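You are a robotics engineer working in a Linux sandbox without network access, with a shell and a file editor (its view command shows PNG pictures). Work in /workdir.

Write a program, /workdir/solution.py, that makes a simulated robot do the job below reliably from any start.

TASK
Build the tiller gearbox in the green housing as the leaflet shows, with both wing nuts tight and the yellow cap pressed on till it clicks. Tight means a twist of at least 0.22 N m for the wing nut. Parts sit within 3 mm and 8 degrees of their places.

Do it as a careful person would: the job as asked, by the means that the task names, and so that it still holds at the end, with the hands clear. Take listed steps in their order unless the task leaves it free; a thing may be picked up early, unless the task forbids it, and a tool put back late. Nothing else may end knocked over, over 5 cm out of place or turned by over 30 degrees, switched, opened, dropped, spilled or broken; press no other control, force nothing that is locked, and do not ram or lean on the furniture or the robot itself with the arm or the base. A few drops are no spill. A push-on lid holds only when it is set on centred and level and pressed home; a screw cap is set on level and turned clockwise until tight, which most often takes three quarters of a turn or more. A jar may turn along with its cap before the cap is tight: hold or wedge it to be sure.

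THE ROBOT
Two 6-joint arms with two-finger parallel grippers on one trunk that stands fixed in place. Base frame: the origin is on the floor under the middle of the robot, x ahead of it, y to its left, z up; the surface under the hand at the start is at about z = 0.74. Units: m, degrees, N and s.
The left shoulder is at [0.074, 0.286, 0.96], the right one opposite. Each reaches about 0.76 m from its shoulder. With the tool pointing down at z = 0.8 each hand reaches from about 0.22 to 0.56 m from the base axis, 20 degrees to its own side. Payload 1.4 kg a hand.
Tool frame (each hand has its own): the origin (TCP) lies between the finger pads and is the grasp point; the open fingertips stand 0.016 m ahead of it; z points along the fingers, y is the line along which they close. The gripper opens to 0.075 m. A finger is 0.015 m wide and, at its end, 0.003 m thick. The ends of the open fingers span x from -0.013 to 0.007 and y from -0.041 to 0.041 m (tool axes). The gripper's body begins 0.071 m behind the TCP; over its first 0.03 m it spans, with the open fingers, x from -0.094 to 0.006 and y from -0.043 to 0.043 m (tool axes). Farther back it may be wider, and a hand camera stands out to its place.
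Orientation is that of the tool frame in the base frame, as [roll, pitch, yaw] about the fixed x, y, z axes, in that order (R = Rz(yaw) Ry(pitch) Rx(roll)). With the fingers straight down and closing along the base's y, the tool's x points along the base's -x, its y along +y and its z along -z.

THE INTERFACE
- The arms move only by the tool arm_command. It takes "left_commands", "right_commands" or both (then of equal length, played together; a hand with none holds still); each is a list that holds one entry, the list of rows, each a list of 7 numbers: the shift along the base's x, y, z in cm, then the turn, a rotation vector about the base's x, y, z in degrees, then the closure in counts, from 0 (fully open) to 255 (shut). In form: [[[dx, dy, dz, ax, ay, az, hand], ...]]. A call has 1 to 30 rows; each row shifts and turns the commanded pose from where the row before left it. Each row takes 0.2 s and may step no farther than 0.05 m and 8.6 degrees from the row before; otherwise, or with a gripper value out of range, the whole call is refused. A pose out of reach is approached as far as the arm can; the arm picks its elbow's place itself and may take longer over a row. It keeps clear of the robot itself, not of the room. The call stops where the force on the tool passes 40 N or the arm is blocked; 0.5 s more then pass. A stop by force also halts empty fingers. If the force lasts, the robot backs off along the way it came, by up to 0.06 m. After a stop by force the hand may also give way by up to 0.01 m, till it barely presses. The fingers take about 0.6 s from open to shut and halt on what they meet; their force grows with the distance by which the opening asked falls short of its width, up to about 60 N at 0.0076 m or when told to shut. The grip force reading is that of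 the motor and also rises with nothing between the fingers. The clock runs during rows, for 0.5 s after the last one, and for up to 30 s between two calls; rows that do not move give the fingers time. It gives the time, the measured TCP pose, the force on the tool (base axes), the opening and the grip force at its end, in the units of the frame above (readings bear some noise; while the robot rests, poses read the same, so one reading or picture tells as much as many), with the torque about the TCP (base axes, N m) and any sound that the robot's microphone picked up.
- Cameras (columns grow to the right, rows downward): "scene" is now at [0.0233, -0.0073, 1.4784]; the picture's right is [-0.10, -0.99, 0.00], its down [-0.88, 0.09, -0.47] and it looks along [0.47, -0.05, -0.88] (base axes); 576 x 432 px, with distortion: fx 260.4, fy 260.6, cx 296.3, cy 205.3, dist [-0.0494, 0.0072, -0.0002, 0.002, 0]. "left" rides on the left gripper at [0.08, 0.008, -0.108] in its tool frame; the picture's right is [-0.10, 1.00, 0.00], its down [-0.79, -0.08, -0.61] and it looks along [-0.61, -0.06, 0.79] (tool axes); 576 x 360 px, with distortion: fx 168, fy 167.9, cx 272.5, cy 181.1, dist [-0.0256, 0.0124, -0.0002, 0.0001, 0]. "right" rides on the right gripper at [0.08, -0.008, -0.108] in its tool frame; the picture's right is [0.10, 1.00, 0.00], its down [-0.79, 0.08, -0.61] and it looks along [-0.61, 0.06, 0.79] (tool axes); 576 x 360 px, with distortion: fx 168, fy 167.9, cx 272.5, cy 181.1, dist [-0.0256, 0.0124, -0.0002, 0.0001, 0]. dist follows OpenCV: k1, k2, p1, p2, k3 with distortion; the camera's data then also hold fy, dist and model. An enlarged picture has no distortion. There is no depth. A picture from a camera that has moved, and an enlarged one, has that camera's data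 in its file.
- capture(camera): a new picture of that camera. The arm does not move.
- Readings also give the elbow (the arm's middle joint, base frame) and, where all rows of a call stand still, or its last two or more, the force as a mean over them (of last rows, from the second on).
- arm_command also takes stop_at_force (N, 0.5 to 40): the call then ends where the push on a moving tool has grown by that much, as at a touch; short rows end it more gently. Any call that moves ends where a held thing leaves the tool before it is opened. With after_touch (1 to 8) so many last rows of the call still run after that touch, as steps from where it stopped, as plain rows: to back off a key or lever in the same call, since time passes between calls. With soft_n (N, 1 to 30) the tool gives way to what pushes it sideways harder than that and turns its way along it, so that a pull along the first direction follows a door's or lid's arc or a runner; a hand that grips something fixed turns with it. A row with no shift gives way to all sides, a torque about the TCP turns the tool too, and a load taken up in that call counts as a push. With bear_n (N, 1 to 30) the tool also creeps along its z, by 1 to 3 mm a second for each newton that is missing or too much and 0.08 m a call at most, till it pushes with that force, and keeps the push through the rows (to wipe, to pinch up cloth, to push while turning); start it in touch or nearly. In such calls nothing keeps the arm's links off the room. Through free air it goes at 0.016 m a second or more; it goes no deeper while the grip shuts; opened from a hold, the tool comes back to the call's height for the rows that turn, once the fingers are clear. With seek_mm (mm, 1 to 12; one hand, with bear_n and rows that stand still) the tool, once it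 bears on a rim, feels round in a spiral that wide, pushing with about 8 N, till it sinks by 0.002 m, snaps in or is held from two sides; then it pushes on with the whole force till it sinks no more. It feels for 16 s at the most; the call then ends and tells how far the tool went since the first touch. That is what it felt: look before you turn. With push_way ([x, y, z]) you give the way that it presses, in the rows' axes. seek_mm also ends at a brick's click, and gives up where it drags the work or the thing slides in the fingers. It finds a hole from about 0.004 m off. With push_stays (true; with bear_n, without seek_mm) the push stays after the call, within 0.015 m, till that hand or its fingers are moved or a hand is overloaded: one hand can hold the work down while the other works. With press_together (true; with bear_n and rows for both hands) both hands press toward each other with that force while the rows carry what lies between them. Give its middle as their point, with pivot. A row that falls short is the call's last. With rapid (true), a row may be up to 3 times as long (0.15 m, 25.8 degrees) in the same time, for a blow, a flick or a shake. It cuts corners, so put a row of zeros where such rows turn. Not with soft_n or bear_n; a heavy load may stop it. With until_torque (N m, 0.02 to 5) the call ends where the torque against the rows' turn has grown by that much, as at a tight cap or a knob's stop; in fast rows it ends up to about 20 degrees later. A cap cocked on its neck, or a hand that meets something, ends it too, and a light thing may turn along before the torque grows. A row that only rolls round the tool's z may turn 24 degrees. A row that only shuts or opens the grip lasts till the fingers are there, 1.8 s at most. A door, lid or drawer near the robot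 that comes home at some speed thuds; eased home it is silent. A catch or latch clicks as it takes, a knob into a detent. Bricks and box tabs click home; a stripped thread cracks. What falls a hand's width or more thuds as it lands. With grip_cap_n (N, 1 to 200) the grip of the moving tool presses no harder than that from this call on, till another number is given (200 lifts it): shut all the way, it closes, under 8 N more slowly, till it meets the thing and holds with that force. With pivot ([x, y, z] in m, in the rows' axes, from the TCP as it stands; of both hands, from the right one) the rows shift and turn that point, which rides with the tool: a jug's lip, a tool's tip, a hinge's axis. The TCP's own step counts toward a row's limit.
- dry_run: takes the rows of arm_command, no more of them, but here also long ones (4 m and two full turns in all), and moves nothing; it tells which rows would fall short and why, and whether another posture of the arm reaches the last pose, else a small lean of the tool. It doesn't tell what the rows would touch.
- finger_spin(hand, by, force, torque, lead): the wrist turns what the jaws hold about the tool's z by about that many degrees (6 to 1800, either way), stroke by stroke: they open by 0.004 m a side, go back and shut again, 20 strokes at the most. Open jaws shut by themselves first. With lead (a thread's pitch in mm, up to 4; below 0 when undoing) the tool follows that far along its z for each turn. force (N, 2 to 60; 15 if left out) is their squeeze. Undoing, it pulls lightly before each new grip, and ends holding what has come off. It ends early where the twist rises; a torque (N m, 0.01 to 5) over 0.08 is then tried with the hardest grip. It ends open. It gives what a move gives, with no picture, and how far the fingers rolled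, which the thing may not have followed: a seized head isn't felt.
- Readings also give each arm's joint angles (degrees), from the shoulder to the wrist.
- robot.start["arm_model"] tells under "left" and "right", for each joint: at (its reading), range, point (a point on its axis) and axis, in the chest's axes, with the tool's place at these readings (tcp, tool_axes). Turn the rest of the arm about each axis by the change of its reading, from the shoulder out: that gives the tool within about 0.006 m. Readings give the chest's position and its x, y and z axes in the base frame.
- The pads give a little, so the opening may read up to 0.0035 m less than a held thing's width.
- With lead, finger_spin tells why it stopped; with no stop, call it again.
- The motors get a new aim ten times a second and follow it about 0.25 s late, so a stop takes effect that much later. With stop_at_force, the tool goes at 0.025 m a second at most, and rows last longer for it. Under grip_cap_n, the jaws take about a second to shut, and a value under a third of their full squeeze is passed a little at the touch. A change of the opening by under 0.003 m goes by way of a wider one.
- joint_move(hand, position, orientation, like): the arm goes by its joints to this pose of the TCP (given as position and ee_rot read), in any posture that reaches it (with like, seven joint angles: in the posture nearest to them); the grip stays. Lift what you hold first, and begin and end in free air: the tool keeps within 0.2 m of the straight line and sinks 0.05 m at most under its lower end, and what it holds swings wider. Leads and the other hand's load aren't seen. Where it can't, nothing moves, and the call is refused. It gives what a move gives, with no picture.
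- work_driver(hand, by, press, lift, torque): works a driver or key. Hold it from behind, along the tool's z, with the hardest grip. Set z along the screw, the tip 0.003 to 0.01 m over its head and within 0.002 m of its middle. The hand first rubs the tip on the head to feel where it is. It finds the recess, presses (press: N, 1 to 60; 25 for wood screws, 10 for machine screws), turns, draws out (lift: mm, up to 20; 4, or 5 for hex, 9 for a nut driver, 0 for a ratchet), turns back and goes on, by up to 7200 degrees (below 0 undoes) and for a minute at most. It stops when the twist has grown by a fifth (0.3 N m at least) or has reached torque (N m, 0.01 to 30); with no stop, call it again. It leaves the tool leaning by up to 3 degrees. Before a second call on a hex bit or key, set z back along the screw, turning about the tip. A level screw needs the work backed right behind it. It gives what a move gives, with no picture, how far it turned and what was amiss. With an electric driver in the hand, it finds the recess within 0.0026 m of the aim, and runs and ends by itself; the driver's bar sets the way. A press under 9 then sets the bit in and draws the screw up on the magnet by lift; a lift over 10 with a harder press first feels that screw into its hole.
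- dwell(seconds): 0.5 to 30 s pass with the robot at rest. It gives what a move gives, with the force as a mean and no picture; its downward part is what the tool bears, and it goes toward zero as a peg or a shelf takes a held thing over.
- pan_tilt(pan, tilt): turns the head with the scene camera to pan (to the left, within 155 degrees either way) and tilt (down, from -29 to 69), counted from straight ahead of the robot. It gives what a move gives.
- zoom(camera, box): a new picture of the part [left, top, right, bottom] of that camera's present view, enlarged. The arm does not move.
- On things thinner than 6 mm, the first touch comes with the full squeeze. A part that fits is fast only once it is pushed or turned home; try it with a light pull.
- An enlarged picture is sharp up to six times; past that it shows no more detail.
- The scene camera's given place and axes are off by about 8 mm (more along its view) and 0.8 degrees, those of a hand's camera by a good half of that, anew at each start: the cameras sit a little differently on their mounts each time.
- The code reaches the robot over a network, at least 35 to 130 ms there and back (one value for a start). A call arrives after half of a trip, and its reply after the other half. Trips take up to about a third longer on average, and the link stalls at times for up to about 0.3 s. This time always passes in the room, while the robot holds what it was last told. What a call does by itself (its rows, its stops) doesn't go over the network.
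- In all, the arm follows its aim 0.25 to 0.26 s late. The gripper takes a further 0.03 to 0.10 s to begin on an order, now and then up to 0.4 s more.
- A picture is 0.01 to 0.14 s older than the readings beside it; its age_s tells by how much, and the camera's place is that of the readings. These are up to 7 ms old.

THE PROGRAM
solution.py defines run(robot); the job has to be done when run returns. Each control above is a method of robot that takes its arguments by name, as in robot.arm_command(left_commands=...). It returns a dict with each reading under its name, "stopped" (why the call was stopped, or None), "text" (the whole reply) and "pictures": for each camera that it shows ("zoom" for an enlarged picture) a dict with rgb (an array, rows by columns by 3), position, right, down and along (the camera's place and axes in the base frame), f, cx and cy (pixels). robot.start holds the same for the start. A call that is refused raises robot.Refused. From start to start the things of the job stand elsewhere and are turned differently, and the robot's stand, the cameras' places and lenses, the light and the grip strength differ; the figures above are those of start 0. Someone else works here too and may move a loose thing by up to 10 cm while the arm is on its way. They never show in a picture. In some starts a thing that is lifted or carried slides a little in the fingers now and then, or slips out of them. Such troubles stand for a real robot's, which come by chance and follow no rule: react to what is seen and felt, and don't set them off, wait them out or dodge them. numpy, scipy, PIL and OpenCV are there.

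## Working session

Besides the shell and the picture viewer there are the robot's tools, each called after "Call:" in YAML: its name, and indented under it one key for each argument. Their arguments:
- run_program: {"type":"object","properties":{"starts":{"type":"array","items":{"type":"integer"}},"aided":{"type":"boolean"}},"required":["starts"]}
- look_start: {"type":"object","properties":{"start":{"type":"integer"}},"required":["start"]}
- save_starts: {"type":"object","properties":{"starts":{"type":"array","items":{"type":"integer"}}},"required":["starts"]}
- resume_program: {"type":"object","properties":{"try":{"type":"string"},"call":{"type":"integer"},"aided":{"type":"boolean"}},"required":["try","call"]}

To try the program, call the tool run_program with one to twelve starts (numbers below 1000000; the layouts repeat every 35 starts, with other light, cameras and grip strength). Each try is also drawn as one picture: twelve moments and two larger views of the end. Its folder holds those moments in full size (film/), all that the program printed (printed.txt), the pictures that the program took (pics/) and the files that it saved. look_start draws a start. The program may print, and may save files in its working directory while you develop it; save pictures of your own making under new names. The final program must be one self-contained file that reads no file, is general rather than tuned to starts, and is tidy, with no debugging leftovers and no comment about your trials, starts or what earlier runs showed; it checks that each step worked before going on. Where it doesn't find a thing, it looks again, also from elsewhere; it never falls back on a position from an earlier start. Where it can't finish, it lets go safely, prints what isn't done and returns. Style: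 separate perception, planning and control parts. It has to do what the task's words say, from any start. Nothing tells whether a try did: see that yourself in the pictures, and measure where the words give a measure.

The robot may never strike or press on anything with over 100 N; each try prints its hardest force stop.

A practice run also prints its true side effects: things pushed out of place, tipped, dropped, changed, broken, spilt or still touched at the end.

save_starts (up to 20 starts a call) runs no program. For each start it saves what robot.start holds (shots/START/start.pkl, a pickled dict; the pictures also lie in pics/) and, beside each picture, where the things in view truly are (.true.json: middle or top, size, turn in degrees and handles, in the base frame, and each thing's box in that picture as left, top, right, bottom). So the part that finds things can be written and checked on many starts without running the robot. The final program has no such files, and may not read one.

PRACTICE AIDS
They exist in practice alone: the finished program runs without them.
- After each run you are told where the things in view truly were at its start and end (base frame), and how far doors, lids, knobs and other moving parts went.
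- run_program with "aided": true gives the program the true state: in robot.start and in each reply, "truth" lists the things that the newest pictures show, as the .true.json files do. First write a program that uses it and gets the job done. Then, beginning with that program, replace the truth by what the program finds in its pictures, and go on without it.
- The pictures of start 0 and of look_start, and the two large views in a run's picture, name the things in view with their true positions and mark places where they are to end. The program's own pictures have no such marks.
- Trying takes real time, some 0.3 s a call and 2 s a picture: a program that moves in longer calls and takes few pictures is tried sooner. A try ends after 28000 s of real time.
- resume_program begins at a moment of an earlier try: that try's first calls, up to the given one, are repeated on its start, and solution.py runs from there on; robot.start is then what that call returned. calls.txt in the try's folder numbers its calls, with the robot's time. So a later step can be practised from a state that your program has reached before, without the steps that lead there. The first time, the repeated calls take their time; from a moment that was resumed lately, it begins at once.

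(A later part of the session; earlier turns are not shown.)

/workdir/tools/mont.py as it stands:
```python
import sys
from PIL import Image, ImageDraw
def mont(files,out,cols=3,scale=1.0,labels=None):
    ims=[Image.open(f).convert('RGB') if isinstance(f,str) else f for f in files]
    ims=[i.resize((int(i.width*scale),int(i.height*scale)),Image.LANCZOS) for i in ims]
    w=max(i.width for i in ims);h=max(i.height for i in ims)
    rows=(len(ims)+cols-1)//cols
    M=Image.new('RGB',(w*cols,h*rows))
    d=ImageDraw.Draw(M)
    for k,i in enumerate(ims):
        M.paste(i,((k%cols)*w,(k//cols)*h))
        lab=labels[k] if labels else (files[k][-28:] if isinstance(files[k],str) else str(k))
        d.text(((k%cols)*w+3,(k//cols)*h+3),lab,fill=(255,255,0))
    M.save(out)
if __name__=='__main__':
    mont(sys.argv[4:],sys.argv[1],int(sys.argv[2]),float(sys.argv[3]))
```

View /workdir/view/a.png

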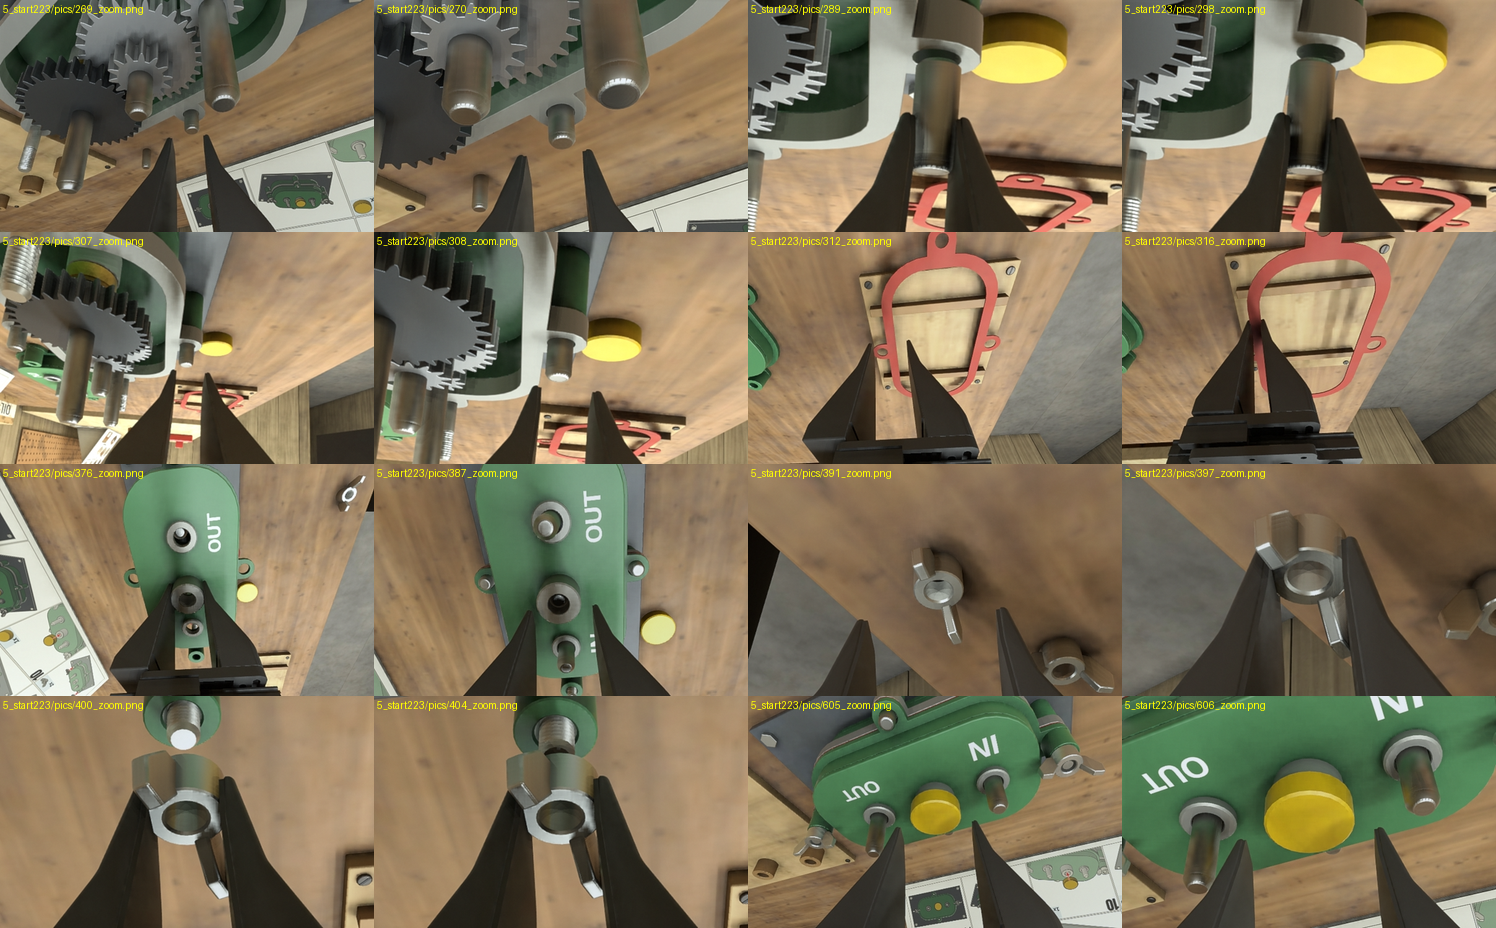

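```bash
cd /workdir; cat runs/065_start214/printed.txt; ls runs/065_start214/film; wc -l runs/065_start214/calls.txt; ls runs/065_start214/pics | grep png | tr '\n' ' '
```

```text
At the far dowel: a pose is out of reach.
At the far dowel: the fingers missed the dowel.
At the far dowel: the far dowel is not on its seat.
At the far dowel: the fingers missed the dowel.
At the far dowel: the fingers missed the dowel.
At the far dowel: the fingers missed the dowel.
At the far dowel: the dowel is not where it was seen.
At the near dowel: the dowel is not where it was seen.
At the near dowel: the dowel is not where it was seen.
At the near dowel: the fingers missed the dowel.
At the near dowel: the fingers missed the dowel.
At the near dowel: the dowel is not where it was seen.
At the near dowel: the dowel is not where it was seen.
At the near dowel: the arm was stopped: stopped in row 12 (left hand): the arm was blocked (forearm on something outside); the commanded pose is now the measured one.
At the near dowel: the fingers missed the dowel.
Not done: near dowel, gasket, cover, left wing nut, right wing nut, cap
00_0s.png
01_64s.png
02_121s.png
03_197s.png
04_328s.png
05_541s.png
06_850s.png
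07_1089s.png
08_1344s.png
09_1656s.png
10_2042s.png
11_2489s.png
1012 runs/065_start214/calls.txt
000_left.png 000_right.png 000_scene.png 003_zoom.png 007_zoom.png 009_scene.png 010_zoom.png 011_zoom.png 012_zoom.png 013_zoom.png 014_zoom.png 015_zoom.png 016_zoom.png 017_zoom.png 019_zoom.png 020_zoom.png 021_zoom.png 022_zoom.png 023_zoom.png 024_zoom.png 025_zoom.png 026_zoom.png 027_zoom.png 028_zoom.png 029_zoom.png 030_zoom.png 031_zoom.png 032_zoom.png 035_zoom.png 037_zoom.png 040_zoom.png 042_zoom.png 045_zoom.png 050_zoom.png 052_zoom.png 054_zoom.png 056_zoom.png 057_zoom.png 063_zoom.png 064_zoom.png 067_zoom.png 073_zoom.png 077_zoom.png 078_zoom.png 082_zoom.png 083_zoom.png 089_zoom.png 090_zoom.png 093_zoom.png 098_zoom.png 1001_zoom.png 1003_zoom.png 1007_zoom.png 1009_zoom.png 100_zoom.png 1011_zoom.png 1014_zoom.png 1016_zoom.png 1018_zoom.png 101_zoom.png 1021_zoom.png 1024_zoom.png 1026_zoom.png 1028_zoom.png 1030_zoom.png 1033_zoom.png 1035_zoom.png 1039_zoom.png 1041_zoom.png 1043_zoom.png 1047_zoom.png 104_zoom.png 1051_zoom.png 1052_zoom.png 1053_zoom.png 1054_zoom.png 1055_zoom.png 1056_zoom.png 1057_zoom.png 1058_zoom.png 1059_zoom.png 105_zoom.png 1060_zoom.png 1061_zoom.png 1062_zoom.png 1063_zoom.png 1064_zoom.png 1065_zoom.png 1066_zoom.png 1067_zoom.png 1070_zoom.png 111_zoom.png 112_zoom.png 114_zoom.png 116_zoom.png 122_zoom.png 126_zoom.png 127_zoom.png 132_zoom.png 133_zoom.png 140_zoom.png 142_zoom.png 149_zoom.png 152_zoom.png 153_zoom.png 158_zoom.png 159_zoom.png 166_zoom.png 169_zoom.png 171_zoom.png 177_zoom.png 180_zoom.png 181_zoom.png 186_zoom.png 187_zoom.png 194_zoom.png 198_zoom.png 200_zoom.png 202_zoom.png 205_zoom.png 209_zoom.png 211_zoom.png 212_zoom.png 213_zoom.png 214_zoom.png 215_zoom.png 216_zoom.png 217_zoom.png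 218_zoom.png 219_zoom.png 220_zoom.png 221_zoom.png 222_zoom.png 223_zoom.png 224_zoom.png 225_zoom.png 226_zoom.png 227_zoom.png 230_zoom.png 237_zoom.png 238_zoom.png 239_zoom.png 241_zoom.png 242_zoom.png 243_zoom.png 244_zoom.png 245_zoom.png 246_zoom.png 247_zoom.png 248_zoom.png 249_zoom.png 250_zoom.png 251_zoom.png 252_zoom.png 253_zoom.png 254_zoom.png 256_zoom.png 260_zoom.png 264_zoom.png 269_zoom.png 273_zoom.png 275_zoom.png 276_zoom.png 281_zoom.png 282_zoom.png 287_zoom.png 288_zoom.png 291_zoom.png 292_zoom.png 296_zoom.png 297_zoom.png 299_zoom.png 300_zoom.png 301_zoom.png 302_zoom.png 303_zoom.png 304_zoom.png 305_zoom.png 306_zoom.png 307_zoom.png 308_zoom.png 309_zoom.png 310_zoom.png 311_zoom.png 312_zoom.png 313_zoom.png 314_zoom.png 315_zoom.png 318_zoom.png 325_zoom.png 326_zoom.png 327_zoom.png 328_zoom.png 329_zoom.png 330_zoom.png 331_zoom.png 332_zoom.png 333_zoom.png 334_zoom.png 335_zoom.png 336_zoom.png 337_zoom.png 338_zoom.png 339_zoom.png 340_zoom.png 341_zoom.png 345_zoom.png 349_zoom.png 351_zoom.png 355_zoom.png 358_zoom.png 360_zoom.png 364_zoom.png 367_zoom.png 369_zoom.png 371_zoom.png 373_zoom.png 377_zoom.png 381_zoom.png 383_zoom.png 386_zoom.png 388_zoom.png 391_zoom.png 393_zoom.png 397_zoom.png 399_zoom.png 404_zoom.png 405_zoom.png 406_zoom.png 407_zoom.png 408_zoom.png 409_zoom.png 410_zoom.png 411_zoom.png 413_zoom.png 414_zoom.png 415_zoom.png 416_zoom.png 417_zoom.png 418_zoom.png 419_zoom.png 420_zoom.png 421_zoom.png 424_zoom.png 426_zoom.png 430_zoom.png 432_zoom.png 435_zoom.png 438_zoom.png 440_zoom.png 443_zoom.png 446_zoom.png 448_zoom.png 453_zoom.png 454_zoom.png 455_zoom.png 456_zoom.png 457_zoom.png 458_zoom.png 459_zoom.png 460_zoom.png 461_zoom.png 462_zoom.png 463_zoom.png 464_zoom.png 465_zoom.png 466_zoom.png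 467_zoom.png 468_zoom.png 469_zoom.png 473_zoom.png 476_zoom.png 480_zoom.png 486_zoom.png 489_zoom.png 491_zoom.png 494_zoom.png 497_zoom.png 499_zoom.png 503_zoom.png 507_zoom.png 510_zoom.png 511_zoom.png 512_zoom.png 513_zoom.png 514_zoom.png 515_zoom.png 516_zoom.png 517_zoom.png 518_zoom.png 519_zoom.png 520_zoom.png 521_zoom.png 522_zoom.png 523_zoom.png 524_zoom.png 525_zoom.png 526_zoom.png 529_zoom.png 531_zoom.png 535_zoom.png 537_zoom.png 541_zoom.png 545_zoom.png 554_zoom.png 560_zoom.png 563_zoom.png 564_zoom.png 569_zoom.png 570_zoom.png 580_zoom.png 581_zoom.png 592_zoom.png 593_zoom.png 614_zoom.png 615_zoom.png 625_zoom.png 626_zoom.png 629_zoom.png 634_zoom.png 646_zoom.png 649_zoom.png 650_zoom.png 651_zoom.png 652_zoom.png 653_zoom.png 654_zoom.png 655_zoom.png 656_zoom.png 657_zoom.png 658_zoom.png 659_zoom.png 660_zoom.png 661_zoom.png 662_zoom.png 663_zoom.png 664_zoom.png 665_zoom.png 668_zoom.png 671_zoom.png 675_zoom.png 678_zoom.png 680_zoom.png 683_zoom.png 685_zoom.png 688_zoom.png 690_zoom.png 692_zoom.png 696_zoom.png 698_zoom.png 699_zoom.png 700_zoom.png 701_zoom.png 702_zoom.png 703_zoom.png 704_zoom.png 705_zoom.png 706_zoom.png 707_zoom.png 708_zoom.png 709_zoom.png 710_zoom.png 711_zoom.png 712_zoom.png 713_zoom.png 714_zoom.png 716_zoom.png 719_zoom.png 723_zoom.png 726_zoom.png 728_zoom.png 731_zoom.png 735_zoom.png 738_zoom.png 741_zoom.png 743_zoom.png 749_zoom.png 750_zoom.png 751_zoom.png 752_zoom.png 753_zoom.png 754_zoom.png 755_zoom.png 756_zoom.png 757_zoom.png 758_zoom.png 759_zoom.png 760_zoom.png 761_zoom.png 762_zoom.png 763_zoom.png 764_zoom.png 765_zoom.png 767_zoom.png 772_zoom.png 775_zoom.png 777_zoom.png 779_zoom.png 782_zoom.png 785_zoom.png 788_zoom.png 790_zoom.png 792_zoom.png 794_zoom.png 797_zoom.png 802_zoom.png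 804_zoom.png 806_zoom.png 808_zoom.png 811_zoom.png 813_zoom.png 816_zoom.png 818_zoom.png 826_zoom.png 827_zoom.png 828_zoom.png 829_zoom.png 830_zoom.png 831_zoom.png 832_zoom.png 833_zoom.png 834_zoom.png 835_zoom.png 836_zoom.png 837_zoom.png 838_zoom.png 839_zoom.png 840_zoom.png 841_zoom.png 842_zoom.png 845_zoom.png 849_zoom.png 851_zoom.png 853_zoom.png 856_zoom.png 859_zoom.png 861_zoom.png 863_zoom.png 867_zoom.png 869_zoom.png 875_zoom.png 878_zoom.png 880_zoom.png 883_zoom.png 885_zoom.png 887_zoom.png 894_zoom.png 901_zoom.png 903_zoom.png 904_zoom.png 905_zoom.png 906_zoom.png 907_zoom.png 908_zoom.png 909_zoom.png 910_zoom.png 911_zoom.png 912_zoom.png 913_zoom.png 914_zoom.png 915_zoom.png 916_zoom.png 917_zoom.png 918_zoom.png 919_zoom.png 922_zoom.png 926_zoom.png 928_zoom.png 933_zoom.png 937_zoom.png 940_zoom.png 943_zoom.png 945_zoom.png 948_zoom.png 953_zoom.png 955_zoom.png 959_zoom.png 961_zoom.png 964_zoom.png 967_zoom.png 969_zoom.png 971_zoom.png 973_zoom.png 976_zoom.png 979_zoom.png 980_zoom.png 981_zoom.png 982_zoom.png 983_zoom.png 984_zoom.png 985_zoom.png 986_zoom.png 987_zoom.png 988_zoom.png 989_zoom.png 990_zoom.png 991_zoom.png 992_zoom.png 993_zoom.png 994_zoom.png 995_zoom.png 998_zoom.png 
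```

View /workdir/runs/065_start214/film.png

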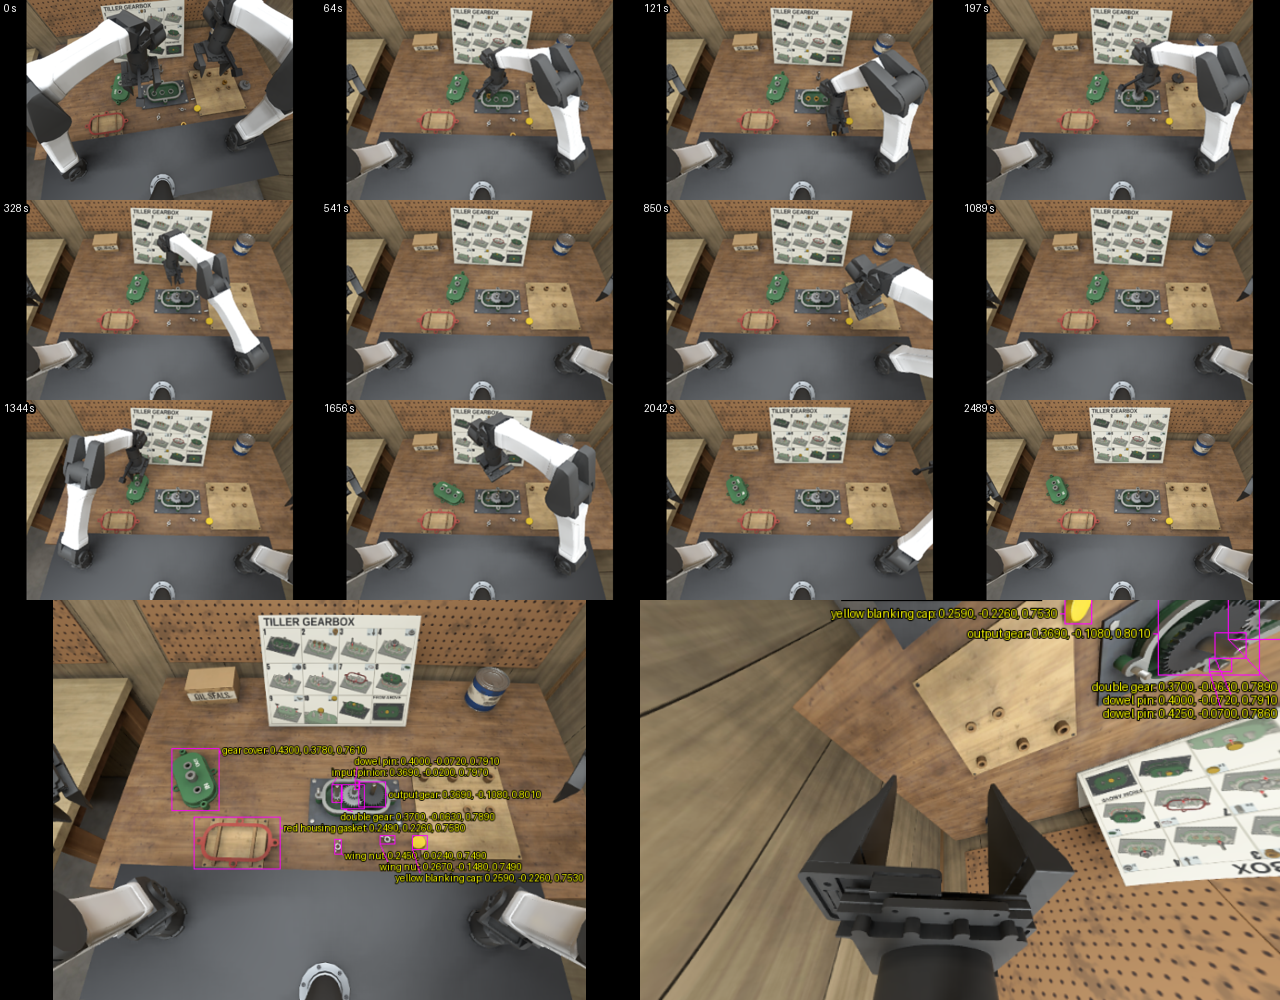

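```bash
cd /workdir; rm -f view/*; P=runs/065_start214/pics; python3 tools/mont.py view/a.png 6 0.45 $(for n in 560 563 569 580 592 614 625 626 629 634 646 649 716 719 723 726 728 731 741 743 788 792 797 802 808 818 869 875 880 887 894 901 926 933 948 953; do echo $P/${n}_zoom.png; done); awk '$2>1300 && $2<1400' runs/065_start214/calls.txt | head -40
```

```text
559 1300.8 s arm_command
560 1300.9 s zoom
561 1301.2 s zoom
562 1303.1 s arm_command
563 1308.2 s arm_command
564 1313.1 s arm_command
565 1315.0 s arm_command
566 1319.8 s arm_command
567 1324.7 s arm_command
568 1329.6 s arm_command
569 1334.5 s arm_command
570 1336.7 s arm_command
571 1336.8 s zoom
572 1337.1 s zoom
573 1343.9 s arm_command
574 1344.0 s zoom
575 1347.2 s arm_command
576 1349.2 s arm_command
577 1350.6 s arm_command
578 1351.5 s arm_command
579 1351.6 s zoom
580 1356.6 s arm_command
581 1359.2 s arm_command
582 1361.5 s arm_command
583 1363.8 s arm_command
584 1365.6 s arm_command
585 1367.5 s arm_command
586 1369.7 s arm_command
587 1376.6 s arm_command
588 1378.3 s arm_command
589 1385.0 s arm_command
590 1388.2 s arm_command
591 1388.4 s zoom
592 1395.2 s arm_command
593 1398.4 s arm_command
594 1398.6 s zoom
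595 1398.7 s zoom
```

View /workdir/view/a.png

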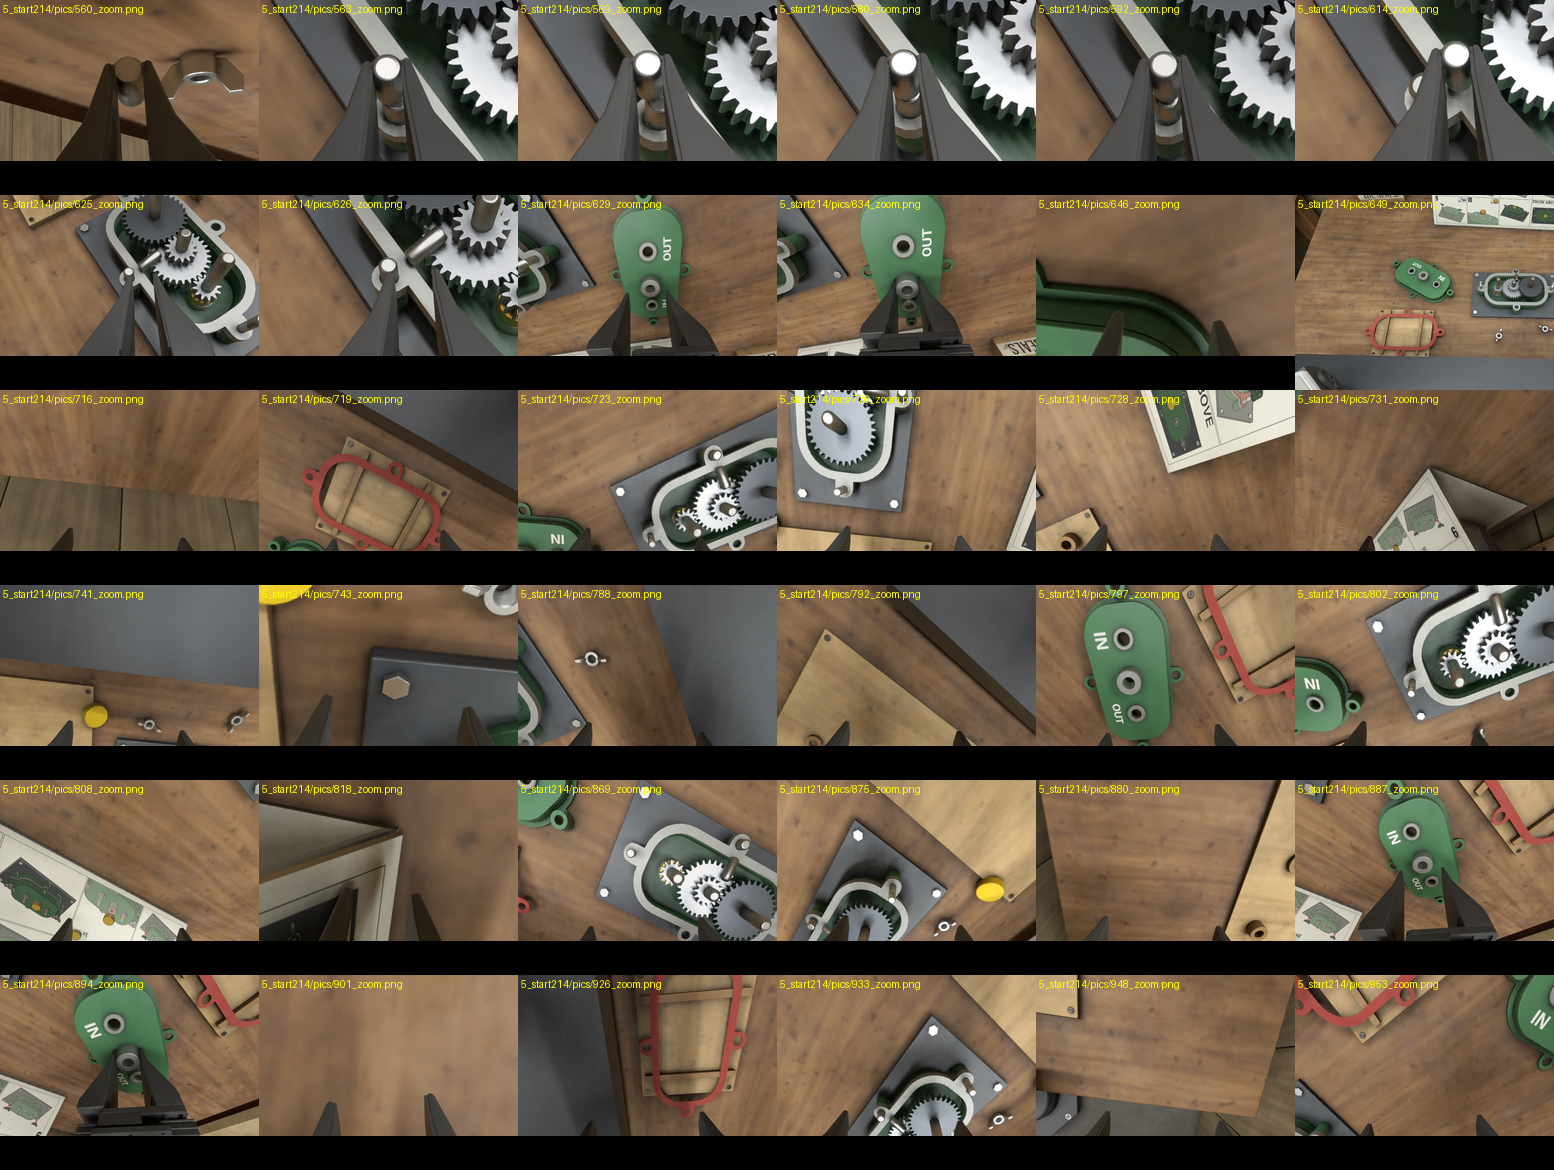

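```bash
cd /workdir; grep -n -i "aside\|make_room\|def move_\|def clear\|def shift\|in the way" solution.py | head -20; python3 -m py_compile solution.py && echo compiles; grep -n "open(\|truth\|np.load\|pickle\|imwrite\|\.save(" solution.py
```

```text
71:def shifted(T, shift):
287:            aside = np.linalg.norm(offsets - np.clip(offsets @ sight / (sight @ sight), 0, 1)[:, None] * sight, axis=1)
288:            for k in np.flatnonzero(aside < spread + self.balls[:, 3]):
742:            aside = np.linalg.norm(offset - sight * np.clip(offset @ sight / (sight @ sight), 0, 1))
743:            if T is not but and aside < spread + shape.reach and seen.any():
830:    def shift_scores(self, shape, T, pixels, normals, span, shrink):
872:def clearness(strength):
941:def shift_guesses(view, shape, T, within, keep=3, normal=None, most=250):
1003:def clearance(points, things, room=0.0, enough=0.012, floor=TABLE_Z):
1242:        def aside(points, through):
1246:        if twins and aside(twins, part.middle) < 0.75 * part.shape.reach:
1250:        return part.kind is DOWEL and min(aside(decoys, apply(part.T, z * UP)) for z in (0.012, 0.024)) < 6.5 * MM
1613:    def steps_aside(self, part):
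1627:        for rank, steps in enumerate(self.steps_aside(part)):
1668:                    plans += next(filter(None, self.steps_aside(other)), [])[:1]
1990:# Where to try a part that is held up: mm aside, the direction from the camera's line of sight, degrees of turn.
2228:    def aside(self, reach, angle):
2249:            ring = [self.aside(radius, angle) for angle in range(0, 420, 24)] + [np.zeros(3)] * 2
2270:            target = shifted(goal, self.aside(reach, angle)) @ spun(spin)
2410:            target = shifted(self.goal, hand.aside(reach, angle))
compiles
```

```bash
cd /workdir; sed -n 1610,1690p solution.py
```

```text
        more_holds = TABLE_HOLDS.get((kind, round(angle_between(R[:, 2], UP))), ()) if level == (part.tilt < 70) else ()
        return self.transfers(part, part.T, goals, any_spin=any_spin, more_holds=more_holds)

    def steps_aside(self, part):
        """Ways to put a part down so that it is easier to take: upright, else nearer to that, else as it lies."""
        kind = part.kind
        if part.tilt < 30:
            yield self.to_table(part, np.eye(3), kind.period < 90)
        for tilt in (0, *kind.releases):
            if min(tilt, 70) + 8 < part.tilt < tilt + 110:
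                yield self.to_table(part, turn([0, 1, 0], tilt) @ turn(UP, np.copysign(90, part.T[2, 1])), kind is not NUT or not tilt)
        if part.tilt > 30:
            yield self.to_table(part, come_to_rest(kind, part.T)[:3, :3], False)

    def by_way_of_table(self, part, seat):
        """The best first step for a part that has to be put down on its way, with the cost of the whole way."""
        best = None
        for rank, steps in enumerate(self.steps_aside(part)):
            for step in steps[:30]:
                if best and step.cost + 4 > best.cost:
                    break
                then = self.to_seat(part, come_to_rest(part.kind, step.goal), seat)
                step.cost += 2 + then.cost if then else 50 + 20 * rank
                best = step if not best or step.cost < best.cost else best
                if then and then.cost < 4:
                    return best
        return best

    def by_dragging(self, part):
        """The best way to hook a part that no hand can take by its far edge and draw it nearer, or None."""
        skin, plans = apply(part.T, part.kind.skin), []
        middle = np.r_[part.middle[:2], skin[:, 2].min() + 0.011]
        hooks = np.array([pose((past * MM, 0, 0), tool_rotation(0, lean)) @ spun(spin)
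                          for past in (11, 8, 5, 1) for lean in range(1, 66, 2) for spin in (90, -90, 98, -98)])
        shallow = (0.011 - hooks[:, 0, 3]) / MM
        for yaw, length in itertools.product(range(0, 360, 10), (0.05, 0.08, 0.12)):
            beyond = turn(UP, yaw)[:, 0]
            edge, steps = middle + beyond * ((skin - middle) @ beyond).max(), np.linspace(0, -beyond * length, 9)
            tools, goal = backed(pose(edge, turn(UP, yaw)) @ hooks, TIP_Z * MM), shifted(part.T, steps[-1])
            if clearance(skin + steps[:, None] + 4 * MM * UP, self.others(part)).min() > 3 * MM:
                costs = np.max([self.rate(part, pose(step) @ tools, 0, 0.015) for step in steps[::2]], axis=0) + shallow
                arm, k = np.unravel_index(costs.argmin(), costs.shape)
                if np.isfinite(costs.min()) and beyond @ unit(middle - self.arms[arm].kinematics.base) > 0.5:
                    cost = costs.min() + 30 * length + min([then.cost / 2 for then in self.transfers(part, goal, [goal])], default=30)
                    plans.append(Transfer(part, self.arms[arm], None, inv(part.T) @ tools[k], goal, cost, 0))
        return min(plans, key=lambda plan: plan.cost, default=None)

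    def next_move(self, seat):
        """What to move next so that a seat gets filled: its part, or else something in that part's way; or None."""
        parts, self.rated = self.bench.loose_of(seat.kind), {}
        parts = list(filter(self.bench.on_housing, parts)) or parts
        plans = list(filter(None, (self.to_seat(part, part.T, seat) for part in parts)))
        if all(plan.cost > 7 for plan in plans) and seat.kind is not GASKET:
            plans += filter(None, (self.by_way_of_table(part, seat) for part in parts))
        for part in parts if not plans else ():
            plans += filter(None, [part.kind in SMALL_KINDS and self.by_dragging(part)])
            for other in self.bench.loose:
                if other.kind not in (seat.kind, GASKET) and clearance(part.middle[None], [other], enough=0.06, floor=0) < 0.06:
                    plans += next(filter(None, self.steps_aside(other)), [])[:1]
        return min(plans, key=lambda plan: plan.cost, default=None)

    def resting_place(self, arm, part, held, source):
        """Where a part can be put down as it sits in the hand: where it came from, or on a free spot."""
        kind, angles = part.kind, np.arange(0, 360, 30)
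        tilt = kind.tilts[0] if kind in MESHES else 0
        goals = [on_table(kind, turn(UP, a) @ turn([0, 1, 0], tilt) @ turn(UP, spin), spot)
                 for spot in self.free_spots(part) for a in angles for spin in (angles if tilt else [0])]
        goals = [T for T in goals if clearance(apply(T, kind.skin), self.others(part), floor=0) > 0.008]
        if kind in LARGE_KINDS or not goals:
            return source
        costs = self.rate(part, np.array(goals) @ inv(held), arm.opening + 8 * MM, LIFT, 2 * MM)[self.arms.index(arm)]
        return goals[costs.argmin()] if np.isfinite(costs.min()) else source

    def viewpoints(self, point, distance):
        """Tool poses from which a hand's camera looks down on a point past the fingers, and their costs for each arm."""
        sight, mount = turn([0, 1, 0], -16) @ UP, self.arms[0].mount[:3, 3]
        rotations = [tool_rotation(yaw, pitch) for yaw in np.arange(0, 360, 30) for pitch in (-15, 0, 15, 30)]
        tools = np.array([pose(point - R @ (distance * sight + mount), R) for R in rotations])
        return tools, self.rate(None, tools, 0.075, 0) + [(angle_between(R @ sight, -UP) / 15) ** 2 for R in rotations]

    def lookout(self, point):
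```

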